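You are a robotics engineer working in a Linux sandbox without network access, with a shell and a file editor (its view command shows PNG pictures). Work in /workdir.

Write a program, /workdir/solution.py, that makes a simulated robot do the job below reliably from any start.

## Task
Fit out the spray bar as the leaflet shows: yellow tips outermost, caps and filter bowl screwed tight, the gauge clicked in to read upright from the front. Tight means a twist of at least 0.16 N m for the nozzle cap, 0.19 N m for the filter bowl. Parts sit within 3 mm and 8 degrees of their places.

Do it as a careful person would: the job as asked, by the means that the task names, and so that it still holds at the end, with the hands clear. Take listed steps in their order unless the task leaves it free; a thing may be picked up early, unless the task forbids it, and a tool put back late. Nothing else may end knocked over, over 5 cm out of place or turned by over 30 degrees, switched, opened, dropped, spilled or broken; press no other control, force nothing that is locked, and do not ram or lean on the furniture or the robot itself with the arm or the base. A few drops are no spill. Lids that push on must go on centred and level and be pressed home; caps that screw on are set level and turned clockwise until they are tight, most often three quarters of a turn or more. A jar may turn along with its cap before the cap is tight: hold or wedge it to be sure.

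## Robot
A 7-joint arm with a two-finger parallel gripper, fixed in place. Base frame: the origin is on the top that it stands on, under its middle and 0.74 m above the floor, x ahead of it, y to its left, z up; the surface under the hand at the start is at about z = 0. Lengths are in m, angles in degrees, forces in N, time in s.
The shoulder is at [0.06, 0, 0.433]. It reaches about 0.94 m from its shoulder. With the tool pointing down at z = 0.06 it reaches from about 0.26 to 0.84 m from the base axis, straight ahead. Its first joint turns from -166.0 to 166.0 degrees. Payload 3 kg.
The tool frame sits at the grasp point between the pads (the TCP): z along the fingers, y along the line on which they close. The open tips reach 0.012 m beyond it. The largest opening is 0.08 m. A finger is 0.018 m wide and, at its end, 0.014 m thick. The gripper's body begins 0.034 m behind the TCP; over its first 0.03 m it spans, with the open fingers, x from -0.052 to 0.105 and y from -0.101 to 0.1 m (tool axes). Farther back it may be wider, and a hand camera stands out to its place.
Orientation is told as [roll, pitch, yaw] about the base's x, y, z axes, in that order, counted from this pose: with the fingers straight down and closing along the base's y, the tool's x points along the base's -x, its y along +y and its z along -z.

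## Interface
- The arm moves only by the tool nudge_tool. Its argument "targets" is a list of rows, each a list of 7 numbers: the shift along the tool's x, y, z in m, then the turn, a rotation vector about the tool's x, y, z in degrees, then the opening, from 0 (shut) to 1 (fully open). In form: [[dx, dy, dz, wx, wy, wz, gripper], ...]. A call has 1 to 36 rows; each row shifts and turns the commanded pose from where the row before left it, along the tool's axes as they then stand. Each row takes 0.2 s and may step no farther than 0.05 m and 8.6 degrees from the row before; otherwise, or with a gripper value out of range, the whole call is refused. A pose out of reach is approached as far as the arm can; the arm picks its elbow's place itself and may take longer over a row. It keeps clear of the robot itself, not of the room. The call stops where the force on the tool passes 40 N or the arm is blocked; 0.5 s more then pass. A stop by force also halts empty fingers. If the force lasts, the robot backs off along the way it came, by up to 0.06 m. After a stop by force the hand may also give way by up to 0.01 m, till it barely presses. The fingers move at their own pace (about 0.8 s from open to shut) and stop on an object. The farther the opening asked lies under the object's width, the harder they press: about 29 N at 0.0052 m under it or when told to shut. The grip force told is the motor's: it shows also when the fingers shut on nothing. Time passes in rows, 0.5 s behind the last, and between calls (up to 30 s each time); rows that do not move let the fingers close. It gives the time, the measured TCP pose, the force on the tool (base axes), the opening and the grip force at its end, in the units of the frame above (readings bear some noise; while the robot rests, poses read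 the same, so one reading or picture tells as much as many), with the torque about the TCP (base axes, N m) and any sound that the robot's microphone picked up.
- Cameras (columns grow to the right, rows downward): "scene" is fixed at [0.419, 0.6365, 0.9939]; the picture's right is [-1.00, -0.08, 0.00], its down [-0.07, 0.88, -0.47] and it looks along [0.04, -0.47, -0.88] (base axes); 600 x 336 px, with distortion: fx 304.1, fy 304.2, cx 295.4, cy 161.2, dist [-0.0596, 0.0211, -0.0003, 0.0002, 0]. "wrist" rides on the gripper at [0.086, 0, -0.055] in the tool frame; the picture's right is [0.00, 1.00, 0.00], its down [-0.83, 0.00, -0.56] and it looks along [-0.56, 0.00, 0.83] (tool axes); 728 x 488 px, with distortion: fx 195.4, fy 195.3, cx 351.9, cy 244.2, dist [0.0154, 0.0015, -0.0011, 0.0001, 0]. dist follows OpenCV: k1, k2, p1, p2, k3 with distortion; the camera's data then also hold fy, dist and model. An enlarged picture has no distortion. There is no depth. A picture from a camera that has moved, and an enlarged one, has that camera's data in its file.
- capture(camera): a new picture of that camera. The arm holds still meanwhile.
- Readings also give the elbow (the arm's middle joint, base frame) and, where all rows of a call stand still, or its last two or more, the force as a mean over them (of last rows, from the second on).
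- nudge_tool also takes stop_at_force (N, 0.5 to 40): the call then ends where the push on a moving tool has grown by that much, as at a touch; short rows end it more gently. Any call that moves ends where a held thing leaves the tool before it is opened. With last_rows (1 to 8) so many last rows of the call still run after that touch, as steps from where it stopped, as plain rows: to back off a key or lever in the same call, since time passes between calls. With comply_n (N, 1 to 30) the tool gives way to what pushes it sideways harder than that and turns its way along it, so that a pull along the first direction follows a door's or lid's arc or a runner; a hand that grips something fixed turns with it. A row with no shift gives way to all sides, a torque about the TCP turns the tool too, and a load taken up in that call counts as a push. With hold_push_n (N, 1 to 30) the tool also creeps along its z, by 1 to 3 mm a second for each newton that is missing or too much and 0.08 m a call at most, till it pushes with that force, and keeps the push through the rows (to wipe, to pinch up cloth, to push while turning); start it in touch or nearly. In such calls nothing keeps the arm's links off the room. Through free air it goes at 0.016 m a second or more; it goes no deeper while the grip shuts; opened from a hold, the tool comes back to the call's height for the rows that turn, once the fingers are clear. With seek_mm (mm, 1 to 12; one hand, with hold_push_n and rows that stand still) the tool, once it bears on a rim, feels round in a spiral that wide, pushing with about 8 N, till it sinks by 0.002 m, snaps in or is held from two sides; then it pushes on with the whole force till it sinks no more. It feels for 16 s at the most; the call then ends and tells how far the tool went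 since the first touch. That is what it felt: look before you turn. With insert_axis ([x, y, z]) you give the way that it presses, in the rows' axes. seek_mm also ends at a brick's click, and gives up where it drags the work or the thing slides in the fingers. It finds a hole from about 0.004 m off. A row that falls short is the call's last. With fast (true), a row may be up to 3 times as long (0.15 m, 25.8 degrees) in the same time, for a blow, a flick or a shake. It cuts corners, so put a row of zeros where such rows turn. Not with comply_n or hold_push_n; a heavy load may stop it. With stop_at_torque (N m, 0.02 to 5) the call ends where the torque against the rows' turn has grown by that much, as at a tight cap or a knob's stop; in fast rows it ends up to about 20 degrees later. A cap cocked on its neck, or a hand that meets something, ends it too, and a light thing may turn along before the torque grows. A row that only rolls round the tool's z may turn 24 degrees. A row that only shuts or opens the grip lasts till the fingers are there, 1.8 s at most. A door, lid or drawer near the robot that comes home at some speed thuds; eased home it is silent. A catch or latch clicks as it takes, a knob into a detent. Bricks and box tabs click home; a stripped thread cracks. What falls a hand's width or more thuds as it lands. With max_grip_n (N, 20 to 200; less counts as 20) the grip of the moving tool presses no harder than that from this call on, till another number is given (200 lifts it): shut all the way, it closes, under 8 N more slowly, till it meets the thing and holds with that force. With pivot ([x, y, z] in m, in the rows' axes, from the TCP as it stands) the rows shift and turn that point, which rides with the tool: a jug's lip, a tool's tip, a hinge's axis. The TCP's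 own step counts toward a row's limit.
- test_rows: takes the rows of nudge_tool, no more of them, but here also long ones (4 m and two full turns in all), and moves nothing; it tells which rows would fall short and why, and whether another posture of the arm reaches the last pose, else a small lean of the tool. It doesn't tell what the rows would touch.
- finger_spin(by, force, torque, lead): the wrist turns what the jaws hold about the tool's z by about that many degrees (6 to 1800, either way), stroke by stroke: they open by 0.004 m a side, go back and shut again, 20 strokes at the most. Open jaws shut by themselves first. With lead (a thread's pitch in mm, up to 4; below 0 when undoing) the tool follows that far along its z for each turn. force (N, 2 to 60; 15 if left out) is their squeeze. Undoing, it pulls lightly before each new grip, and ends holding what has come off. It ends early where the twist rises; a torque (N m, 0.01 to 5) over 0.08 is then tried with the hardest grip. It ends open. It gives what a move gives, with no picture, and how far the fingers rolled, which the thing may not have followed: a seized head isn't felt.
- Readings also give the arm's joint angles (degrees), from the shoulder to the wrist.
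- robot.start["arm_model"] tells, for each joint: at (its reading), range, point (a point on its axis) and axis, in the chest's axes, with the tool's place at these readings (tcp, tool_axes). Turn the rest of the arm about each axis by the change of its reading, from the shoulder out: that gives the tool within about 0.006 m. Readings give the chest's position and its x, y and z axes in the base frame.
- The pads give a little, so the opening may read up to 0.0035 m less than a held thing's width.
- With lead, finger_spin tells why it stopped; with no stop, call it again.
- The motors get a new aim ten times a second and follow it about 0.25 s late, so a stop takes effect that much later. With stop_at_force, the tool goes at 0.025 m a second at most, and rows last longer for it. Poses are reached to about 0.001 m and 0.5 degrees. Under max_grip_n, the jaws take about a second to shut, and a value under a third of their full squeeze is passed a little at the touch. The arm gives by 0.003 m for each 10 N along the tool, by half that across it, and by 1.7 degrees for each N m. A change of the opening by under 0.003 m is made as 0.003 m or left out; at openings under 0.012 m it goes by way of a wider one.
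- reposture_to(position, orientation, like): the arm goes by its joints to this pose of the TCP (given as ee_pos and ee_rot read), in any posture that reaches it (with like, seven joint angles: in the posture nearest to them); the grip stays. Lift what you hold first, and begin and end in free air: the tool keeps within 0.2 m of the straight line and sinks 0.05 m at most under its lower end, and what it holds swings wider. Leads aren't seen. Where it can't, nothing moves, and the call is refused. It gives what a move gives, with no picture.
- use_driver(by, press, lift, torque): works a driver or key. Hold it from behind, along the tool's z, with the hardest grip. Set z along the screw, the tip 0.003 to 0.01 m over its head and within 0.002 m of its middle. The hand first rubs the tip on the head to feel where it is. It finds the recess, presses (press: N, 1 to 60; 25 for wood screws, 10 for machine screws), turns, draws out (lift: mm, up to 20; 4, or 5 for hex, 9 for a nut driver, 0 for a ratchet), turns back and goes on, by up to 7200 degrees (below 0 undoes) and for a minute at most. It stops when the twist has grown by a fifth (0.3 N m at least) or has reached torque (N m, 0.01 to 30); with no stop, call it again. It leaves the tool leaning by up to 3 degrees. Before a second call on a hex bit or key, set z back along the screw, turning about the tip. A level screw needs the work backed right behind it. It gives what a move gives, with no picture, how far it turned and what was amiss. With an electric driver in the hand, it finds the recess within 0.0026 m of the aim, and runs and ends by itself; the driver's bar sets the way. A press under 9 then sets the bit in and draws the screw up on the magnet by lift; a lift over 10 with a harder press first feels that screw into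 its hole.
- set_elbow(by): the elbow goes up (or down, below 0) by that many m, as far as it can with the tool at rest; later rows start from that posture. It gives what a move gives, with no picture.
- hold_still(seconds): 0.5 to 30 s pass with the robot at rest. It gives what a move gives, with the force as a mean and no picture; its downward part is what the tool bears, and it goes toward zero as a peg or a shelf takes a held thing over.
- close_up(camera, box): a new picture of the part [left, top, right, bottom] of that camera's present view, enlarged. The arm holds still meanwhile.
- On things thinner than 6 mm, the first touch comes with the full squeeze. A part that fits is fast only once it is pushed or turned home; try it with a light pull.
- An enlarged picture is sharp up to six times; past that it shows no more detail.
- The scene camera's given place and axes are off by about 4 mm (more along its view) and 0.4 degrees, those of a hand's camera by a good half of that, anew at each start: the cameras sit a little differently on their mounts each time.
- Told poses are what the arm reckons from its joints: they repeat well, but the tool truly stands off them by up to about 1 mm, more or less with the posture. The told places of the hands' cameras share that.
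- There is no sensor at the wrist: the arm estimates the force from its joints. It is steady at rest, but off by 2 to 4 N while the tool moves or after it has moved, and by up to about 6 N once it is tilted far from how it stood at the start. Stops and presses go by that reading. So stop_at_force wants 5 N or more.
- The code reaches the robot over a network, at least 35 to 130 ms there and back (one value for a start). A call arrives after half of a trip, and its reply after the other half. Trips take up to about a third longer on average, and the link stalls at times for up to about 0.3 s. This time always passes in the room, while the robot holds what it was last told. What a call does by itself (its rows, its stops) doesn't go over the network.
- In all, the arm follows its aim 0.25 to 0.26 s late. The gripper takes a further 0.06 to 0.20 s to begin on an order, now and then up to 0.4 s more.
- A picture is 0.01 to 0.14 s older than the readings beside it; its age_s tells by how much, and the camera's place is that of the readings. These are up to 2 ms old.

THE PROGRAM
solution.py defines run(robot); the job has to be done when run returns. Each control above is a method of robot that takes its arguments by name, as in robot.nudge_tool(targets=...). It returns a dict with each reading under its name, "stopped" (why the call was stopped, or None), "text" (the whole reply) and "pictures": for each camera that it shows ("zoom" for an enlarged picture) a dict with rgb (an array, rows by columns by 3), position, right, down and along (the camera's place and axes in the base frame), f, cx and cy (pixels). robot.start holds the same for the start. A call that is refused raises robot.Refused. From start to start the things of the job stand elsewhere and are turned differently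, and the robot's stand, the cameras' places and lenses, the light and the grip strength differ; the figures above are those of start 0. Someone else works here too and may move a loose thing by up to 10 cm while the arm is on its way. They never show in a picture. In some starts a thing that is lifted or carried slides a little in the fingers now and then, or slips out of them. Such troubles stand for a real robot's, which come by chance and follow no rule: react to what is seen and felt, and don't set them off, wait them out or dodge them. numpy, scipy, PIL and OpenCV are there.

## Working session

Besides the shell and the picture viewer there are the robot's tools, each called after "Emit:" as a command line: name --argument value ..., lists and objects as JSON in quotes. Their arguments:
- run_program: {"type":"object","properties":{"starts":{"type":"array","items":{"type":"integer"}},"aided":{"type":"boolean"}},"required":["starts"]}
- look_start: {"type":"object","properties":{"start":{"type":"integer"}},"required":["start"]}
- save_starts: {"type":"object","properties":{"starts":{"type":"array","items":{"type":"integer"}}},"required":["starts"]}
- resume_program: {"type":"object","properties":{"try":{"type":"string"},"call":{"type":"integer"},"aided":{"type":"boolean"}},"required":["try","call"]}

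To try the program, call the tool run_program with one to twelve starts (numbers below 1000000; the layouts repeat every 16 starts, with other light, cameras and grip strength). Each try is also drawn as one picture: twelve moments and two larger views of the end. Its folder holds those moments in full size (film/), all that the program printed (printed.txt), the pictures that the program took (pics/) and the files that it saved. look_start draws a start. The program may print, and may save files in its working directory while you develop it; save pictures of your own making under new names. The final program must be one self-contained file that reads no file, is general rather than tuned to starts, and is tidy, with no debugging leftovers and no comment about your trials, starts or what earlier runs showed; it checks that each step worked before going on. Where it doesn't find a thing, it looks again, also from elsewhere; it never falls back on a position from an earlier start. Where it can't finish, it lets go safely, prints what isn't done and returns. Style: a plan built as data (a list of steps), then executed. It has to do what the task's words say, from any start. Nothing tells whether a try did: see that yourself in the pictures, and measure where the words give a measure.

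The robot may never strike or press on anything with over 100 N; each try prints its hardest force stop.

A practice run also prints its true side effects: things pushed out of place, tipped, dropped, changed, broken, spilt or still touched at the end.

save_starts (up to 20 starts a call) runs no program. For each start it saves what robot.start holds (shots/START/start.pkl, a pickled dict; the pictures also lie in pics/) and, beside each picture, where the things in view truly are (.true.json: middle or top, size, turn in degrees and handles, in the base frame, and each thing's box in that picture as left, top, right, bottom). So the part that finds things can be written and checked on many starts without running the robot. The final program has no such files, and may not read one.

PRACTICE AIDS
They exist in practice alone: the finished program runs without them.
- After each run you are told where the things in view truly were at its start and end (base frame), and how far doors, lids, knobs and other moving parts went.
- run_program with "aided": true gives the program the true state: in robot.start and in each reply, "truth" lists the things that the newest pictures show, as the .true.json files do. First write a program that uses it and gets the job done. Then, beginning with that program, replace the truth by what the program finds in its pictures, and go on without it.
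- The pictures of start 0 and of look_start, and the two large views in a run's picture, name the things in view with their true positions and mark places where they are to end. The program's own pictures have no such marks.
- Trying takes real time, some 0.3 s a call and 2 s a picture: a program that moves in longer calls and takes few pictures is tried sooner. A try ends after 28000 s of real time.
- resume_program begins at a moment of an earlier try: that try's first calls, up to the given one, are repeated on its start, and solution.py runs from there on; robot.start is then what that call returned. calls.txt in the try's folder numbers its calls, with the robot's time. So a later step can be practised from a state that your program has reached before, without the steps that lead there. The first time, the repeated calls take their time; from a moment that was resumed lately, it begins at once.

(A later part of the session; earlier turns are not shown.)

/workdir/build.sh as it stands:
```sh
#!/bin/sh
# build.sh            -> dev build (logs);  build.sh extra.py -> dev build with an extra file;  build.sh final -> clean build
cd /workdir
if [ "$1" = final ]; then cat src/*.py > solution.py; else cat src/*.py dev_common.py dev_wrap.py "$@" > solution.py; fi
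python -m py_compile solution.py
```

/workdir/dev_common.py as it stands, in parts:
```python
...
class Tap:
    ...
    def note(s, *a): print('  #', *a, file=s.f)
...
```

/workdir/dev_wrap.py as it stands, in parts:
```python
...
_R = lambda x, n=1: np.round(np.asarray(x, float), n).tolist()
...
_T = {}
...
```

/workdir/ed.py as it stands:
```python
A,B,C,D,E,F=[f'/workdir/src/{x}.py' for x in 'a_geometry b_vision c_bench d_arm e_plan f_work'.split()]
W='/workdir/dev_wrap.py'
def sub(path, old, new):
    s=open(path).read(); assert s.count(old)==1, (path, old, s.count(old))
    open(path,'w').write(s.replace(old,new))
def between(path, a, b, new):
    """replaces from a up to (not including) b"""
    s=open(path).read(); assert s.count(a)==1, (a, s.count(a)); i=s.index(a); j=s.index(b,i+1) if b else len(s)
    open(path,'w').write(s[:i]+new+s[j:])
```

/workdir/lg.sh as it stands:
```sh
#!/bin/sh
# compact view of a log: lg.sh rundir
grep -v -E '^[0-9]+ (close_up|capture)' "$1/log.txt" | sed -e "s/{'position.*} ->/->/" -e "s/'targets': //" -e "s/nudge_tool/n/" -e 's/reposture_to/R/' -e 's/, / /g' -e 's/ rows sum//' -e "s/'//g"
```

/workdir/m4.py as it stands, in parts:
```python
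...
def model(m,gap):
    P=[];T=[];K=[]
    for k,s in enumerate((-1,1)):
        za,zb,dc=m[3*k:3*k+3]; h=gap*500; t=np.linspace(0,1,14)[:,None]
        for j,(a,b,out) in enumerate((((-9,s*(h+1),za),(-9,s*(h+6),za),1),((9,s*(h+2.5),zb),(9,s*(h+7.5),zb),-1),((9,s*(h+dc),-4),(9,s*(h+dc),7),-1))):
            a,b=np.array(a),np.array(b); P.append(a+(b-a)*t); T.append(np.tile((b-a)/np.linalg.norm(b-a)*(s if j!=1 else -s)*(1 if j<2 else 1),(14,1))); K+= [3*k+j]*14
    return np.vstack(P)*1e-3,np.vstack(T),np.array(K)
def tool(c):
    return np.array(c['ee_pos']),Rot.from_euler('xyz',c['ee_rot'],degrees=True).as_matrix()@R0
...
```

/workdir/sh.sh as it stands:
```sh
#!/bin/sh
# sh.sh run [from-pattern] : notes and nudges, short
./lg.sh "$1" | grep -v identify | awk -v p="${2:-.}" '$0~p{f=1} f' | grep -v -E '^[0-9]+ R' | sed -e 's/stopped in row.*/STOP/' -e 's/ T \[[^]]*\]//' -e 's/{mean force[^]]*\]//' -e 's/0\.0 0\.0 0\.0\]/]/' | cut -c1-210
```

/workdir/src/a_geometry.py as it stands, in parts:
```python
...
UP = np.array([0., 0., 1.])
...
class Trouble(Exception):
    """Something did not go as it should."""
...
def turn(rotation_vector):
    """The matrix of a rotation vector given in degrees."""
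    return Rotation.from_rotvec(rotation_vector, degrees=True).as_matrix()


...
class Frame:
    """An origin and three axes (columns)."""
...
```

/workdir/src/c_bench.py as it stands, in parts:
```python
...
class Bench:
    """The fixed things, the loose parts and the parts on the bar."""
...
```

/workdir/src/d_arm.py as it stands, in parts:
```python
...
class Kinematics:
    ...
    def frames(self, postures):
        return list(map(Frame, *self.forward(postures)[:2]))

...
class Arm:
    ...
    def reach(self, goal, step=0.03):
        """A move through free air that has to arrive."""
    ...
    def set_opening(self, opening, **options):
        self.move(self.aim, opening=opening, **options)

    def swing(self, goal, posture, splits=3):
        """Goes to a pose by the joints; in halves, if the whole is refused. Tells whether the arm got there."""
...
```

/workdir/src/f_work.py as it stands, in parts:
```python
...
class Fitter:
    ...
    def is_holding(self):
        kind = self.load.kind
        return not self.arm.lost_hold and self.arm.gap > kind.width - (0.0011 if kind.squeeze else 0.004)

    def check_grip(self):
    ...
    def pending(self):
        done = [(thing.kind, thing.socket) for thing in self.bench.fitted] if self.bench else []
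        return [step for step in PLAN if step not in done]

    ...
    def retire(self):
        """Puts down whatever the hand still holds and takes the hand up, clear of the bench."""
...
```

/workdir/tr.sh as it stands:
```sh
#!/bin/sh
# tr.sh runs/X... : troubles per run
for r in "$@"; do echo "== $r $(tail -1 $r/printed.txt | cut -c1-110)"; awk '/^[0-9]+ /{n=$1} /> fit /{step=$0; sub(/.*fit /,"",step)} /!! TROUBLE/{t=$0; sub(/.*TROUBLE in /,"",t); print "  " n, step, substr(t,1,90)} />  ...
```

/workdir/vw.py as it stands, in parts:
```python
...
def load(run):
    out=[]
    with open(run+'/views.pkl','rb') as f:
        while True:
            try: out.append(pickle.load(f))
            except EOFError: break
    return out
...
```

View /workdir/v/a.png

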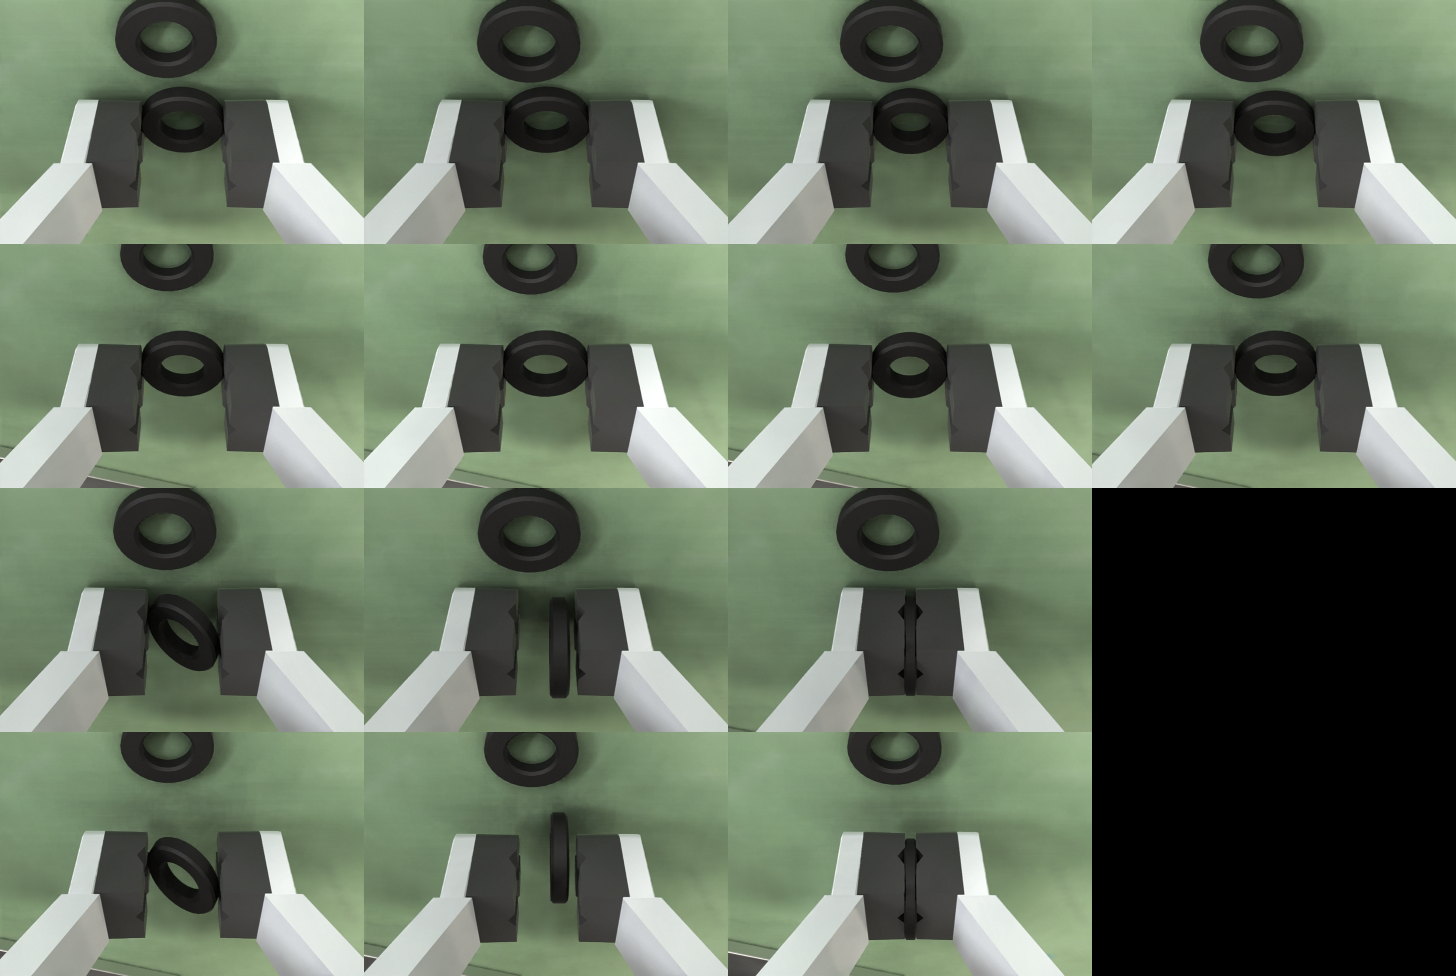

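```bash
cd /workdir && grep -h "left the tool" runs/0[23]*/log.txt | awk '{print $2}' | sort | uniq -c; for r in runs/0[23]*; do [ -f $r/log.txt ] && ./tr.sh $r | grep -E "slipped|DROP in" | grep -v DROPTEST | sed "s|^|$r|"; done | head -40
```

```text
      3 !!
      1 >
      8 nudge_tool
      2 reposture_to
runs/020_start0  246 DROP in nudge_tool
runs/020_start0  246 DROP in !!
runs/020_start0  246 DROP in >
runs/020_start0  247 (filter bowl neck) put the filter bowl slipped out of the fingers
runs/027_start1  376 DROP in reposture_to
runs/027_start1  376 DROP in !!
runs/028_start1  510 DROP in reposture_to
runs/028_start1  510 DROP in !!
runs/033_start2== runs/033_start2 <run_path>.Trouble: the yellow tip slipped out of the fingers
runs/033_start2  155 DROP in nudge_tool
runs/033_start2  156  measure_load the yellow tip slipped out of the fingers
runs/034_start10  450 DROP in nudge_tool
runs/034_start10  756 DROP in nudge_tool
runs/034_start10  759 (filter bowl neck) measure_load the filter bowl slipped out of the fingers
runs/034_start15  440 DROP in nudge_tool
runs/034_start2  530 DROP in nudge_tool
runs/034_start2  533 (yellow tip port 4) measure_load the gauge slipped out of the fingers
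runs/034_start4  330 DROP in nudge_tool
runs/035_start3  499 DROP in nudge_tool
runs/036_start11  226 (seal port 1) measure_load the seal slipped out of the fingers
runs/037_start11  710 (seal port 1) measure_load the seal slipped out of the fingers
runs/037_start11  1088 (seal port 1) measure_load the seal slipped out of the fingers
runs/038_start11  520 (seal port 2) measure_load the seal slipped out of the fingers
runs/038_start11  604 (seal port 2) measure_load the seal slipped out of the fingers
```

```bash
cd /workdir && sed -n 1,400p src/b_vision.py | sed -n 95,400p
```

```text
class Shape:
    """A solid of revolution. Its outline is a list of (radius, height, coloured) in mm, where coloured
    tells whether the stretch that ends there stands out in the channel. Where the flanks mirror
    their surroundings, the rims alone make the contour."""

    def __init__(self, channel, outline, contrast=0.12, flanks=True):
        table = np.array(outline, float)
        self.channel, self.contrast, self.flanks = channel, contrast, flanks
        self.r, self.z, self.coloured = table[:, 0] * MM, table[:, 1] * MM, table[1:, 2] > 0
        self.radius, self.height = self.r.max(), self.z.max()

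    def lowest_point(self, pose):
        return pose.foot[2] + (self.z * pose.axis[2] - self.r * np.hypot(*pose.axis[:2])).min()

    def rims(self, pose):
        """Points round all corners of the outline."""
        return np.vstack([Cylinder(Pose(pose.at(z), pose.axis), r, 0).skin(1) for r, z in zip(self.r, self.z)])

    def looks_coloured(self, eye, points):
        """Whether the rays from the eye through the points first meet a coloured stretch (all in own axes)."""
        way = points - eye
        nearest, coloured = np.full(len(points), np.inf), np.zeros(len(points), bool)
        with np.errstate(all='ignore'):
            for r0, z0, r1, z1, flag in zip(self.r, self.z, self.r[1:], self.z[1:], self.coloured):
                if z0 == z1:
                    t = (z0 - eye[2]) / way[:, 2]
                    r = np.linalg.norm(eye[:2] + t[:, None] * way[:, :2], axis=1)
                    hits = [(t, (r - r0) * (r - r1) <= 0)]
                else:
                    slope = (r1 - r0) / (z1 - z0)
                    start, gain = r0 + slope * (eye[2] - z0), slope * way[:, 2]
                    a = (way[:, :2] ** 2).sum(1) - gain ** 2
                    b = way[:, :2] @ eye[:2] - start * gain
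                    root = np.sqrt(b * b - a * (eye[:2] @ eye[:2] - start ** 2))
                    hits = [(t, (eye[2] + t * way[:, 2] - z0) * (eye[2] + t * way[:, 2] - z1) <= 0)
                            for t in ((-b - root) / a, (-b + root) / a)]
                for t, valid in hits:
                    first = valid & (t > 0) & (t < nearest)
                    nearest[first], coloured[first] = t[first], flag
        return coloured

    def contour(self, pose, view):
        """The visible border of the coloured area: points, tangents and outward directions."""
        across = unit(np.cross(pose.axis, view.camera.origin - pose.foot + 1e-7))
        frame = Frame(pose.foot, np.stack([np.cross(across, pose.axis), across, pose.axis], 1))
        eye = frame.inner(view.camera.origin)
        pitch = (self.radius + self.height) / 50
        points, tangents = [], []
        for r, z in zip(self.r, self.z):
            angles = np.linspace(0, 2 * np.pi, int(2 * np.pi * r / pitch), endpoint=False)
            points.append(np.stack([r * np.cos(angles), r * np.sin(angles), z + 0 * angles], 1))
            tangents.append(np.stack([-np.sin(angles), np.cos(angles), 0 * angles], 1))
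        for r0, z0, r1, z1 in zip(self.r, self.z, self.r[1:], self.z[1:]):
            cosine = 2 if z0 == z1 else (r0 + (r1 - r0) / (z1 - z0) * (eye[2] - z0)) / max(eye[0], 1e-9)
            if self.flanks and abs(cosine) < 1:
                shares = np.arange(0.5, abs(z1 - z0) / pitch)[:, None] * pitch / abs(z1 - z0)
                for side in (-1, 1):
                    radial = np.array([cosine, side * np.sqrt(1 - cosine ** 2), 0])
                    a, b = radial * r0 + UP * z0, radial * r1 + UP * z1
                    points.append(a + (b - a) * shares)
                    tangents.append(unit(b - a) + 0 * shares)
        points, tangents = np.vstack(points), np.vstack(tangents)
        aside = unit(np.cross(tangents, points - eye))
        left, right = (self.looks_coloured(eye, points + side * 3e-5 * aside) for side in (-1, 1))
        keep = (left != right) & view.shows(frame.outer(points))
        outward = np.where(left[:, None], aside, -aside)
        return frame.outer(points[keep]), tangents[keep] @ frame.axes.T, outward[keep] @ frame.axes.T

    def search(self, pose, view, span, plane=np.eye(3)[:2]):
        """The best of a grid of shifts of the pose in a plane, and how well its contour lies on edges."""
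        points, _, outward = (array[::2] for array in self.contour(pose, view))
        if len(points) < 8:
            return pose, 0.
        image, score = view.channel(self.channel), 0.
        while span > 0.0003:
            pitch = span / 6
            shifts = lattice(*[np.arange(-6, 7) * pitch] * 2) @ plane
            aside = outward * max(0.8 * pitch, 1.2 / view.pixels_per_metre(pose.foot))
            inside, outside = (sample(image, view.project(points + shifts[:, None] + side * aside)) for side in (-1, 1))
            scores = np.clip((inside - outside) / (3 * self.contrast), -1, 1).mean(1)
            score, shift = scores.max(), shifts[scores.argmax()]
            pose, points, span = Pose(pose.foot + shift, pose.axis), points + shift, span / 4
        return pose, score

    def likeness(self, pose, view):
        """The share of the contour that has the colour inside it and not outside."""
        points, _, outward = self.contour(pose, view)
        if len(points) < 12:
            return 0.
        image, aside = view.channel(self.channel), outward * max(0.8 * MM, 1.5 / view.pixels_per_metre(pose.foot))
        inside, outside = (sample(image, view.project(points + side * aside)) for side in (-1, 1))
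        return float(np.mean(inside - outside > 1.5 * self.contrast))

    def sight(self, pose, view, reach):
        """Points of the contour, each with the pixel where its edge shows, the edge's normal and its strength."""
        points, tangents, outward = self.contour(pose, view)
        return points, *find_edges(view, view.channel(self.channel), points, tangents, outward, reach)

    def fit(self, pose, view, shift_doubt, turn_doubt=(0, 0, 0), axes=np.eye(3), expected=None, hinge=None):
        """Fits the contour to the edges of a view. The doubts (m and degrees, in the given axes) tell how far
        it may stray from the expected pose, turning about the height of the hinge. Gives the pose and
        the share of the contour that lies on edges."""
        expected, hinge = expected or pose, hinge or self.height / 2
        doubts = np.r_[shift_doubt, np.radians(turn_doubt), 0.4] + 1e-9
        swell, quality = 0., 0.
        for reach in (9, 6, 4, 3, 2.5, 2.5):
            points, edges, normals, strength = self.sight(pose, view, reach)
            if len(points) < 12:
                return pose, 0.
            hub, pixels = pose.at(hinge), view.project(points)
            strayed = np.r_[(hub - expected.at(hinge)) @ axes, np.cross(expected.axis, pose.axis) @ axes, swell]
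            error = ((edges - pixels) * normals).sum(1) - swell
            moves = [axis + 0 * points for axis in axes.T] + [np.cross(axis, points - hub) for axis in axes.T]
            slopes = np.stack([((view.project(points + 1e-6 * move) - pixels) * normals).sum(1) / 1e-6
                               for move in moves] + [np.ones(len(points))], 1)
            sharp = np.clip(strength / self.contrast - 0.5, 0, 1)
            weight = np.sqrt(sharp / (1 + (3 * error / reach) ** 2) * 50 / len(points))
            step = doubts * np.linalg.lstsq(np.vstack([np.eye(7), slopes * doubts * weight[:, None]]),
                                            np.r_[-strayed / doubts, error * weight], rcond=None)[0]
            axis = turn(np.degrees(axes @ step[3:6])) @ pose.axis
            pose = Pose(hub + axes @ step[:3] - axis * hinge, axis)
            swell, quality = swell + step[6], float(np.mean((np.abs(error) < 1.8) & (strength > self.contrast)))
        return pose, quality

    def locate(self, pose, view, span, turn_doubt=(0, 0, 0), height_doubt=0.0015):
        """The pose within a span of the given one that fits a view, and the likeness there."""
        pose, _ = self.fit(self.search(pose, view, span)[0], view, (0.003, 0.003, height_doubt), turn_doubt)
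        return pose, self.likeness(pose, view)

    def follow(self, expected, view, play):
        """The pose of a part in the fingers, which may have slid down between them or turned about the pads."""
        pads, axes = view.tool.outer(PAD_MIDDLE), tool_axes(bearing(view.tool.axes[:, 1]) - 90)
        hinge = (pads - expected.foot) @ expected.axis
        pose, quality = self.fit(expected, view, (0.0002, 0.0004, 0.0002), (0.3, 0.5, 0.3), axes)
        if self.likeness(pose, view) > 0.6 and np.linalg.norm((pose.foot - expected.foot) @ axes[:, ::2]) < play:
            return expected
        plane, doubts = axes.T[::2] * [[0.25], [1]], (0.0006, 0.0004, 0.003)
        starts = [self.search(Pose(pads + rotation @ (expected.foot - pads), rotation @ expected.axis), view, 0.01, plane)
                  for rotation in turn(np.arange(-40, 41, 5)[:, None] * axes[:, 1])]
        slid = self.fit(starts[len(starts) // 2][0], view, doubts, (0.3, 0.3, 0.3), axes, expected, hinge)
        turned = self.fit(max(starts, key=lambda start: start[1])[0], view, doubts, (0.3, 6, 0.3), axes, expected, hinge)
        unlikely = 0.15 + angle_between(turned[0].axis, expected.axis) / 100
        return (pose, slid[0], turned[0])[np.argmax([quality - 0.05, slid[1], turned[1] - unlikely])]


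def disc(radius):
    return Shape('dark', [(0, 0, 0), (radius, 0, 1)])


class Band(Shape):
    """A ring that lies on a red flange as wide as itself, and is known by hiding the red there."""

    def likeness(self, pose, view):
        toward = unit((view.camera.origin - pose.foot) * (1, 1, 0))
        near = pose.foot + turn(np.linspace(-50, 50, 15)[:, None] * UP) @ toward * self.radius
        ring, flange = (sample(view.channel('red'), view.project(near + UP * height)) for height in (0.0025, -0.004))
        return float(np.mean(flange - ring > 0.4))


class Dial(Shape):
    """The gauge. Its case is a mirror, so it is known by its white face with the hub, the needle and the ticks
    or, where that is turned away, by its brass stem."""
    FACE, HUB = Shape('light', [(0, 0, 0), (23.5, 0, 1)], 0.1), disc(2.25)
    TICK_ANGLES, TICK_RADII = -13. * np.arange(21), np.where(np.arange(21) % 5, 20., 19.35) * MM

    def shows_face(self, pose, view):
        return angle_between(pose.axis, view.camera.origin - pose.at(self.height)) < 68

    def on_face(self, pose, radii, angles):
        across = unit(np.cross(pose.axis, [0.48, 0.64, 0.6]))
        angles = np.radians(angles)[..., None]
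        directions = across * np.cos(angles) + np.cross(pose.axis, across) * np.sin(angles)
        return pose.at(self.height) + np.asarray(radii)[..., None] * directions

    def ticks(self, pose, view):
        """The angle of the scale's zero, and where each tick shows and how clearly."""
        spokes = self.on_face(pose, np.linspace(0.006, 0.015, 12), np.arange(360.)[:, None])
        zero = ndimage.gaussian_filter1d(sample(view.channel('red'), view.project(spokes)).mean(1), 3, mode='wrap').argmax()
        radii, sides = np.arange(17, 23.1, 0.15)[:, None] * MM, np.linspace(-6, 6, 33)
        dark = sample(view.channel('dark'), view.project(self.on_face(pose, radii, zero + self.TICK_ANGLES[:, None, None] + sides)))
        dark -= np.median(dark, 2, keepdims=True)
        strength = dark.max((1, 2))
        weight = np.maximum(dark - 0.4 * strength[:, None, None], 1e-9)
        radius, side = ((weight * value).sum((1, 2)) / weight.sum((1, 2)) for value in (radii, sides))
        points = self.on_face(pose, radius, zero + self.TICK_ANGLES + side)
        return zero + np.median(side), points, strength * ((weight > 1e-6).mean((1, 2)) < 0.2)

    def needle(self, pose, view):
        return self.on_face(pose, 1., self.ticks(pose, view)[0]) - pose.at(self.height)

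    def sight(self, pose, view, reach):
        if not self.shows_face(pose, view):
            return super().sight(pose, view, reach)
        zero, found, strength = self.ticks(pose, view)
        points = self.on_face(pose, self.TICK_RADII, zero + self.TICK_ANGLES)
        shown = np.repeat(np.flatnonzero(view.shows(points)), 4)
        normals = np.resize([[1., 0.], [0., 1.], [-1., 0.], [0., -1.]], (len(shown), 2))
        return points[shown], view.project(found[shown]), normals, strength[shown]

    def legibility(self, pose, view):
        """The share of the ticks that show where they should."""
        if not self.shows_face(pose, view):
            return 0.
        points, pixels, _, strength = self.sight(pose, view, 0)
        near = np.linalg.norm(view.project(points) - pixels, axis=1) < 0.8 * MM * view.pixels_per_metre(pose.foot)
        return float(np.mean(near & (strength > self.contrast))) if len(points) > 24 else 0.

    def likeness(self, pose, view):
        if not self.shows_face(pose, view):
            return super().likeness(pose, view)
        return max(self.legibility(pose, view), self.FACE.likeness(Pose(pose.at(self.height), pose.axis), view))

    def search(self, pose, view, span, plane=np.eye(3)[:2]):
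        if not self.shows_face(pose, view):
            return super().search(pose, view, span, plane)
        face, score = self.FACE.search(Pose(pose.at(self.height), pose.axis), view, span, plane)
        hub, _ = self.HUB.search(face, view, 0.004, plane)
        by_face, by_hub = (Pose(top.at(-self.height), pose.axis) for top in (face, hub))
        legibility = self.legibility(by_hub, view)
        return by_hub if legibility > 0.3 else by_face, (score + legibility) / 2

    def fit(self, pose, view, *doubts):
        fitted, quality = super().fit(pose, view, *doubts)
        return fitted if quality > 0.4 else pose, quality


def pad_edges():
    """Edges of the black pads of the open hand, in the tool frame: points, tangents and outward directions."""
    shares = np.linspace(0, 1, 14)[:, None]
    rows = []
    for side in (-1, 1):
        for a, b, outward in (((-9, 41, -5.35), (-9, 46, -5.35), (0, 0, -1)),
                              ((9, 42.5, 9.4), (9, 47.5, 9.4), (0, 0, 1)),
                              ((9, 49.3, -4), (9, 49.3, 7), (0, 1, 0))):
            a, b, outward = (np.array(vector) * (1, side, 1) for vector in (a, b, outward))
            rows.append(np.stack([(a + (b - a) * shares) * MM, unit(b - a) + 0 * shares, outward + 0 * shares]))
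    return np.concatenate(rows, 1)


def fit_mount(pictures, told):
    """The camera's true frame in the tool frame, from pictures of the open fingers, and the share of edges found."""
    points, tangents, outward = pad_edges()
    views = [View(picture, told) for picture in pictures]
    images = [view.channel('dark') for view in views]
    doubts = np.array([2 * MM] * 3 + [0.15] * 3)

    def place(change):
        for view in views:
            view.camera = Frame(told.origin + change[:3] * doubts[:3], turn(change[3:] * doubts[3:]) @ told.axes)

    def contrast(change):
        place(change)
        return sum(np.clip(sample(image, view.project(points - outward * 0.6 * MM))
                           - sample(image, view.project(points + outward * 0.6 * MM)), -0.5, 0.5).sum()
                   for view, image in zip(views, images))

    shifts = lattice(np.arange(-3.6, 3.7, 0.4), np.arange(-3.6, 3.7, 0.4), np.arange(-7, 7.1, 1)) @ told.axes.T
    change = max((np.r_[shift, 0, 0, 0] for shift in shifts), key=contrast)
    for reach in (6, 4, 3, 2.5, 2.5):
        place(change)
        found = [find_edges(view, image, points, tangents, outward, reach) for view, image in zip(views, images)]

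        def errors(step):
            place(change + step)
            return np.concatenate([((view.project(points) - edges) * normals).sum(1)
                                   for view, (edges, normals, _) in zip(views, found)])

        sharp = np.concatenate([strength for _, _, strength in found]) > 0.15
        weight = sharp * np.sqrt(1 / (1 + (4 * errors(0) / reach) ** 2) / len(views))
        change = change + solve(lambda step: np.r_[errors(step) * weight, change + step], 6)
    quality = np.mean(sharp & (np.abs(errors(0)) < 1))
    return views[0].camera, quality


def tint_of(view):
    """Red against green and green against blue, which shadows leave alone."""
    return view.log[..., :2] - view.log[..., 1:]


def bench_tint(views):
    """The tint of the bench's green top: the commonest one among the greenish pixels."""
    tints = np.vstack([tint_of(view)[::4, ::4].reshape(-1, 2) for view in views])
    greenness = tints[:, 1] - tints[:, 0]
    return np.median(tints[greenness > np.percentile(greenness, 90) - 0.1], 0)


def sort_pixels(view, bench):
    """Masks of the colours that matter, given the bench's tint."""
    tint, light = tint_of(view) - np.float32(bench), view.channel('light')
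    masks = {'bench': np.linalg.norm(tint, axis=-1) < 0.14}
    for name, direction, strength in (('red', -9, 0.65), ('yellow', 63, 0.45), ('green', 147, 0.33), ('blue', -125, 0.45),
                                      ('neutral', -45, 0.13)):
        along, across = tint @ level(direction)[:2], tint @ level(direction + 90)[:2]
        masks[name] = (along > strength) & (np.abs(across) < 0.5 * along + 0.05)
    small = [cv2.resize(np.float32(image), None, fx=0.125, fy=0.125, interpolation=cv2.INTER_AREA)
             for image in (masks['bench'] * light, masks['bench'])]
    lit, share = (cv2.GaussianBlur(image, (0, 0), 3) + 1e-3 * image.mean() + 1e-9 for image in small)
    light = light - cv2.resize(lit / share, light.shape[::-1])
    masks['black'] = (light < -0.45) & (np.linalg.norm(tint, axis=-1) < 0.45) & ((light < -0.9) | ~masks['bench'])
    masks['pale'] = masks['neutral'] & ~masks['red'] & (light > -0.1)
    masks['grey'] = masks['neutral'] & (light < 0)
    masks['other'] = ~masks['bench']
    return masks
```

```bash
cd /workdir && ./sh.sh runs/036_start11 | awk '$1+0>=214 && $1+0<=232 {f=1} $1+0>232{f=0} f' | cut -c1-170 | head -50
```

```text
215 n {1 [1.1 -0.3 -2.6 ] g 32.0} -> 215.6 [0.5034 0.0788 0.1521] [-0.2 0.1 39.8] F [-0.1 1.5 2.5] gap 0.032 0.0    
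216 n {5 [0.0 0.0 47.0 ] g 32.0 stop_at_force: 10} -> 218.1 [0.5032 0.079 0.1045] [-0.2 0.2 39.8] F [0.8 0.7 2.6] gap 0.032 0.1    
217 n {3 [0.0 0.0 10.0 ] g 32.0 stop_at_force: 10} -> 219.2 [0.5031 0.079 0.0946] [-0.2 0.2 39.8] F [0.5 0.5 3.2] gap 0.032 0.1    
  # locate SdarkP[503.5 79.0 84.3]ax[-0.006 0.001 1.0]->(P[504.3 79.8 82.0]ax[-0.006 0.001 1.0] 0.608) TRUE seal d[1.7 0.2 3.5] tilt 43 yaw -152.0
220 n {1 [-1.1 0.0 2.3 ] g 32.0 stop_at_force: 10} -> 221.2 [0.5043 0.0797 0.0924] [-0.2 0.1 39.8] F [-0.1 0.2 3.0] gap 0.032 0.1    
221 n {1 [0.0 0.0 0.0 ] g 19.5} -> 222.2 [0.5042 0.0798 0.0924] [-0.2 0.1 39.8] F [-0.4 0.6 3.1] gap 0.0212 3.4   } 
222 n {2 [0.0 0.0 -9.7 ] g 19.5 stop_at_force: 18} -> 223.2 [0.5037 0.0799 0.1017] [-0.1 0.1 39.8] F [-1.3 1.1 2.8] gap 0.0209 2.5    
223 n {1 [0.0 0.0 0.0 ] g 19.5} -> 223.9 [0.5039 0.0799 0.1016] [-0.1 0.1 39.8] F [-1.4 1.1 2.8] gap 0.0209 2.4   } 
224 n {3 [0.0 0.0 -47.0 ] g 19.5} -> 225.6 [0.5041 0.0797 0.1491] [0.2 -0.1 39.9] F [1.0 1.3 1.9] gap 0.0196 25.7    
  # !! TROUBLE in measure_load the seal slipped out of the fingers
  # > recover ()
227 hold_still {seconds: 2.0} -> 229.3 [0.5041 0.0797 0.149] [0.2 -0.1 39.8] F [1.0 1.5 1.8] gap 0.0196 25.2   } 
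  # > look_at ([0.504 0.08 0.149] 0.22)
229 n {1 [0.0 0.0 0.0 ] g 80.0} -> 232.3 [0.5039 0.0795 0.2202] [0.1 15.0 10.2] F [-0.2 2.0 1.4] gap 0.08 0.0    heard: thud thud} 
  # notice 3 3 2 2 4 1 1 1
  # > search (seal)
  # choose (seal port 1) -> (sealP[659.9 260.2 13.2] Way(at [659.9 260.2 23.2] h20 l-0 hov[0.0 0.0 59.0] c0.70 q[23.0 50.0 -0.0 99.0 0.0 31.0 3.0])) 5.6s
  # > take (sealP[659.9 260.2 13.2] Way(at [659.9 260.2 23.2] h20 l-0 hov[0.0 0.0 59.0] c0.70 q[23.0 50.0 -0.0 99.0 0.0 31.0 3.0]))
232 n {1 [0.0 0.0 0.0 ] g 32.0} -> 240.3 [0.5039 0.0795 0.2201] [0.1 14.9 10.2] F [-0.2 1.9 1.5] gap 0.032 0.0   } 
  # notice 3 3 2 2 4 1 1 1
  # locate SdarkP[659.9 260.2 13.2]->(P[659.8 258.1 13.9] 1) TRUE seal d[-0.8 -1.1 1.1] tilt 0 yaw -135.0
```

```bash
cd /workdir && cat x_seek.py; python - <<'EOF'
from ed import *
sub(F, """        kind = self.load.kind
        return not self.arm.lost_hold and self.arm.gap > kind.width - (0.0011 if kind.squeeze else 0.004)
""", """        return not self.arm.lost_hold and self.arm.gap > self.load.kind.width - 0.004
""")
EOF
```

```text
PLAN[:] = [(k, f'port {p}') for k in (STRAINER, SEAL) for p in (1, 2, 3, 4)] + [(YELLOW_TIP, 'port 1'), (BLUE_TIP, 'port 2')]
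_ins = Fitter.insert; _rng = np.random.default_rng(1); _seen = set()
def _insert(self, way, seat):
    key = (self.load.kind.name, round(self.bench.bar.inner(seat.foot)[0], 1), round(self.bench.bar.inner(seat.foot)[0] / .065))
    e = level(way.heading + _rng.choice([0, 180]) + _rng.uniform(-30, 30)) * (0.0032 if key not in _seen else 0); _seen.add(key)
    _T['tap'].note('OFFSET', _R(e * 1e3))
    return _ins(self, way, Pose(seat.foot + e, seat.axis))
Fitter.insert = _insert
```

```bash
cd /workdir && cat > x_drop.py <<'EOF'
# dev: every part of DROPS is dropped once, and has to be used afterwards
DROPS = KINDS
_S = dict(todo=None, hidden=[], step=None, rng=None)
_fit0, _travel0, _at0 = Fitter.fit, Fitter.travel, Bench.at_hand
def _fitx(self, kind, socket):
    if _S['rng'] is None: _S['rng'] = np.random.default_rng(int(abs(self.bench.tint[0]) * 1e7) % 100000)
    if _S['step'] != (kind, socket):
        _S.update(step=(kind, socket), hidden=[], todo=_S['rng'].choice(['lift', 'carry', 'carry']) if kind in DROPS else None)
    try: return _fit0(self, kind, socket)
    except Trouble as t:
        print('FAILED', kind.name, socket, t); _T['tap'].note('!! TROUBLE in FAILED', kind.name, t)
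        self.retire()
        PLAN[:] = [s for s in PLAN if s[1] != socket or s not in self.pending()]
def _drop(f, where):
    arm = f.arm; _S['todo'] = None
    _S['hidden'] = [t.pose.foot for t in f.bench.loose if t.kind is f.load.kind]
    _T['tap'].note('!! TROUBLE in DROPTEST', where, f.load.kind.name, _R(arm.tool.origin * 1e3))
    keep = arm.opening
    arm.set_opening(min(.08, f.load.kind.width + .008)); arm.lost_hold = True; arm.set_opening(keep)
    raise Trouble('dropped')
def _travelx(f, goal, posture):
    arm, rng = f.arm, _S['rng']
    if f.load and _S['todo'] == 'lift':
        with suppress(Trouble): arm.reach(Frame(arm.aim.origin + UP * .01, turn(rng.normal(0, 6, 3)) @ arm.aim.axes))
        _drop(f, 'lift')
    if f.load and _S['todo'] == 'carry':
        route = np.vstack([arm.posture, f.planner.route(posture, f.load.points, [])])
        x = rng.uniform(.05, .95) * (len(route) - 1); k = int(x)
        part = np.vstack([route[1:k + 1], route[k] + (route[k + 1] - route[k]) * (x - k)])
        for fr, q in zip(arm.model.frames(part), part): arm.swing(fr, q)
        with suppress(Trouble): arm.reach(Frame(arm.aim.origin + UP * .01, turn(rng.normal(0, 6, 3)) @ arm.aim.axes))
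        _drop(f, 'carry')
    _travel0(f, goal, posture)
def _atx(b, kind):
    return [t for t in _at0(b, kind) if all(np.linalg.norm(t.pose.foot - h) > .006 for h in _S['hidden'])]
Fitter.fit, Fitter.travel, Bench.at_hand = _fitx, _travelx, _atx
EOF
cat > x_seal.py <<'EOF'
PLAN[:] = [(k, f'port {p}') for p in (1, 2, 3, 4) for k in (STRAINER, SEAL)] + [(YELLOW_TIP, 'port 1'), (BLUE_TIP, 'port 2')]
DROPS = (SEAL,)
EOF
./build.sh x_drop.py x_seal.py
```

```text
(no output)
```

Emit:
run_program --starts '[5,11,0,7]' --aided true

```text
start 5: the program ran to its end; ended at 2682 s after 1992 calls; force stops 0; side effects: none; picture: runs/041_start5/film.png
truly, at the start (base frame, m): nozzle strainer middle [0.468, 0.178, 0.022], turned 28.0 degrees; nozzle seal middle [0.687, 0.285, 0.017], turned -135.0 degrees; yellow spray tip middle [0.169, -0.242, 0.011], turned 84.0 degrees; nozzle strainer middle [0.766, 0.133, 0.022], turned -17.0 degrees; nozzle seal middle [0.655, 0.253, 0.017], turned -135.0 degrees; blue spray tip middle [0.229, -0.336, 0.011], turned 62.0 degrees; nozzle strainer middle [0.637, 0.081, 0.022], turned -52.0 degrees; nozzle seal middle [0.623, 0.222, 0.017], turned -135.0 degrees; blue spray tip middle [0.384, -0.179, 0.011], turned -23.0 degrees; nozzle strainer middle [0.478, -0.075, 0.022], turned 14.0 degrees; nozzle seal middle [0.591, 0.19, 0.017], turned -135.0 degrees; yellow spray tip middle [0.17, -0.133, 0.011], turned -97.0 degrees; filter element middle [0.538, 0.232, 0.028], turned -57.0 degrees; nozzle cap middle [0.133, -0.187, 0.014], turned -137.0 degrees; nozzle cap middle [0.238, -0.238, 0.014], turned -134.0 degrees; nozzle cap middle [0.302, -0.276, 0.014], turned -140.0 degrees
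truly, at the end (base frame, m): nozzle strainer middle [0.422, -0.002, 0.072], turned 28.0 degrees; nozzle seal middle [0.331, -0.094, 0.084], turned -156.0 degrees; yellow spray tip middle [0.169, -0.242, 0.011], turned 84.0 degrees; nozzle strainer middle [0.377, -0.048, 0.072], turned -37.0 degrees; nozzle seal middle [0.656, 0.23, 0.007], turned 103.0 degrees; blue spray tip middle [0.229, -0.336, 0.011], turned 62.0 degrees; nozzle strainer middle [0.331, -0.094, 0.072], turned 88.0 degrees; nozzle seal middle [0.422, -0.002, 0.084], turned 115.0 degrees; blue spray tip middle [0.423, -0.002, 0.097], turned 7.0 degrees; nozzle strainer middle [0.468, 0.044, 0.072], turned 44.0 degrees; nozzle seal middle [0.496, 0.067, 0.046], turned -18.0 degrees; yellow spray tip middle [0.17, -0.133, 0.011], turned -97.0 degrees; filter element middle [0.538, 0.232, 0.028], turned -57.0 degrees; nozzle cap middle [0.133, -0.187, 0.014], turned -137.0 degrees; nozzle cap middle [0.238, -0.238, 0.014], turned -134.0 degrees; nozzle cap middle [0.302, -0.276, 0.014], turned -140.0 degrees
FAILED seal port 1 no seal was found
FAILED seal port 3 the way to the seal is not free

start 11: the program ran to its end; ended at 2882 s after 2181 calls; force stops 0; side effects: none; picture: runs/041_start11/film.png
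truly, at the start (base frame, m): nozzle strainer middle [0.756, 0.093, 0.022], turned -15.0 degrees; nozzle seal middle [0.722, 0.321, 0.017], turned -135.0 degrees; yellow spray tip middle [0.189, -0.066, 0.011], turned -116.0 degrees; nozzle strainer middle [0.85, 0.276, 0.022], turned 82.0 degrees; nozzle seal middle [0.69, 0.289, 0.017], turned -135.0 degrees; blue spray tip middle [0.237, -0.312, 0.011], turned -126.0 degrees; nozzle strainer middle [0.42, 0.363, 0.022], turned -125.0 degrees; nozzle seal middle [0.659, 0.257, 0.017], turned -135.0 degrees; blue spray tip middle [0.242, -0.078, 0.011], turned -117.0 degrees; nozzle strainer middle [0.311, 0.069, 0.022], turned 27.0 degrees; nozzle seal middle [0.627, 0.225, 0.017], turned -135.0 degrees; yellow spray tip middle [0.148, -0.261, 0.011], turned -132.0 degrees; filter element middle [0.499, -0.107, 0.028], turned 117.0 degrees; nozzle cap middle [0.304, -0.176, 0.014], turned -160.0 degrees; nozzle cap middle [0.158, -0.141, 0.014], turned -105.0 degrees; nozzle cap middle [0.276, -0.246, 0.014], turned -132.0 degrees
truly, at the end (base frame, m): nozzle strainer middle [0.459, 0.034, 0.072], turned -55.0 degrees; nozzle seal middle [0.367, -0.057, 0.084], turned 155.0 degrees; yellow spray tip middle [0.189, -0.066, 0.011], turned -116.0 degrees; nozzle strainer middle [0.366, -0.057, 0.072], turned -119.0 degrees; nozzle seal middle [0.413, -0.011, 0.09], turned 84.0 degrees; blue spray tip middle [0.237, -0.312, 0.011], turned -126.0 degrees; nozzle strainer middle [0.413, -0.011, 0.072], turned -174.0 degrees; nozzle seal middle [0.633, 0.195, 0.007], turned -144.0 degrees; blue spray tip middle [0.242, -0.078, 0.011], turned -117.0 degrees; nozzle strainer middle [0.505, 0.08, 0.072], turned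 27.0 degrees; nozzle seal middle [0.555, 0.133, 0.046], turned -96.0 degrees; yellow spray tip middle [0.148, -0.261, 0.011], turned -132.0 degrees; filter element middle [0.499, -0.107, 0.028], turned 117.0 degrees; nozzle cap middle [0.304, -0.176, 0.014], turned -160.0 degrees; nozzle cap middle [0.158, -0.141, 0.014], turned -105.0 degrees; nozzle cap middle [0.276, -0.246, 0.014], turned -132.0 degrees
FAILED seal port 1 no seal was found
FAILED seal port 2 the way to the seal is not free
FAILED seal port 3 no seal was found

start 0: the program ran to its end; ended at 3545 s after 2575 calls; force stops 0; side effects: none; picture: runs/041_start0/film.png
truly, at the start (base frame, m): nozzle strainer middle [0.378, 0.166, 0.022], turned 48.0 degrees; nozzle seal middle [0.687, 0.286, 0.017], turned -135.0 degrees; nozzle strainer middle [0.605, 0.024, 0.022], turned 160.0 degrees; nozzle seal middle [0.655, 0.254, 0.017], turned -135.0 degrees; blue spray tip middle [0.196, -0.266, 0.011], turned 174.0 degrees; nozzle strainer middle [0.388, 0.233, 0.022], turned 172.0 degrees; nozzle seal middle [0.623, 0.222, 0.017], turned -135.0 degrees; blue spray tip middle [0.175, -0.215, 0.011], turned -165.0 degrees; nozzle strainer middle [0.829, 0.14, 0.022], turned 47.0 degrees; nozzle seal middle [0.591, 0.19, 0.017], turned -135.0 degrees; yellow spray tip middle [0.056, -0.241, 0.011], turned -132.0 degrees; filter element middle [0.548, 0.387, 0.028], turned -129.0 degrees; nozzle cap middle [0.24, -0.226, 0.014], turned -151.0 degrees; nozzle cap middle [0.14, -0.313, 0.014], turned -141.0 degrees; nozzle cap middle [0.372, -0.352, 0.014], turned -138.0 degrees; nozzle cap middle [0.294, -0.308, 0.014], turned 63.0 degrees
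truly, at the end (base frame, m): nozzle strainer middle [0.423, -0.001, 0.072], turned 17.0 degrees; nozzle seal middle [0.33, -0.094, 0.084], turned 115.0 degrees; yellow spray tip middle [0.095, -0.21, 0.011], turned -103.0 degrees; nozzle strainer middle [0.469, 0.045, 0.072], turned 170.0 degrees; nozzle seal middle [0.377, -0.048, 0.084], turned -155.0 degrees; blue spray tip middle [0.196, -0.266, 0.011], turned 174.0 degrees; nozzle strainer middle [0.377, -0.048, 0.072], turned 124.0 degrees; nozzle seal middle [0.423, -0.001, 0.084], turned -105.0 degrees; blue spray tip middle [0.423, 0.0, 0.097], turned -117.0 degrees; nozzle strainer middle [0.33, -0.094, 0.072], turned -162.0 degrees; yellow spray tip middle [0.056, -0.241, 0.011], turned -132.0 degrees; filter element middle [0.548, 0.387, 0.028], turned -129.0 degrees; nozzle cap middle [0.24, -0.226, 0.014], turned -151.0 degrees; nozzle cap middle [0.14, -0.313, 0.014], turned -141.0 degrees; nozzle cap middle [0.372, -0.352, 0.014], turned -138.0 degrees; nozzle cap middle [0.294, -0.308, 0.014], turned 63.0 degrees
FAILED seal port 1 no seal was found

start 7: the program ran to its end; ended at 2990 s after 2149 calls; force stops 0; side effects: none; picture: runs/041_start7/film.png
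truly, at the start (base frame, m): nozzle strainer middle [0.282, 0.757, 0.022], turned 68.0 degrees; nozzle seal middle [0.284, 0.687, 0.017], turned -90.0 degrees; yellow spray tip middle [0.171, 0.033, 0.011], turned -118.0 degrees; nozzle strainer middle [0.224, 0.543, 0.022], turned -135.0 degrees; nozzle seal middle [0.284, 0.642, 0.017], turned -90.0 degrees; blue spray tip middle [0.192, -0.175, 0.011], turned -81.0 degrees; nozzle strainer middle [0.092, 0.506, 0.022], turned 153.0 degrees; nozzle seal middle [0.284, 0.597, 0.017], turned -90.0 degrees; blue spray tip middle [0.282, 0.05, 0.011], turned -71.0 degrees; nozzle strainer middle [0.198, 0.251, 0.022], turned -19.0 degrees; nozzle seal middle [0.284, 0.552, 0.017], turned -90.0 degrees; yellow spray tip middle [0.28, 0.0, 0.011], turned -76.0 degrees; filter element middle [0.396, 0.284, 0.028], turned 153.0 degrees; nozzle cap middle [0.336, 0.036, 0.014], turned -115.0 degrees; nozzle cap middle [0.315, -0.055, 0.014], turned -88.0 degrees; nozzle cap middle [0.46, 0.05, 0.014], turned -89.0 degrees
truly, at the end (base frame, m): nozzle strainer middle [0.3, 0.169, 0.072], turned -152.0 degrees; nozzle seal middle [0.3, 0.169, 0.084], turned -43.0 degrees; yellow spray tip middle [0.171, 0.033, 0.011], turned -118.0 degrees; nozzle strainer middle [0.3, 0.299, 0.072], turned -156.0 degrees; nozzle seal middle [0.299, 0.233, 0.084], turned -153.0 degrees; blue spray tip middle [0.3, 0.299, 0.097], turned 48.0 degrees; nozzle strainer middle [0.299, 0.233, 0.072], turned 109.0 degrees; nozzle seal middle [0.3, 0.298, 0.084], turned 95.0 degrees; blue spray tip middle [0.282, 0.05, 0.011], turned -71.0 degrees; nozzle strainer middle [0.3, 0.364, 0.072], turned 1.0 degrees; nozzle seal middle [0.282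, 0.579, 0.007], turned 122.0 degrees; yellow spray tip middle [0.28, 0.0, 0.011], turned -76.0 degrees; filter element middle [0.396, 0.284, 0.028], turned 153.0 degrees; nozzle cap middle [0.336, 0.036, 0.014], turned -115.0 degrees; nozzle cap middle [0.315, -0.055, 0.014], turned -88.0 degrees; nozzle cap middle [0.46, 0.05, 0.014], turned -89.0 degrees
FAILED seal port 1 the way to the seal is not free
FAILED seal port 3 the way to the seal is not free
```

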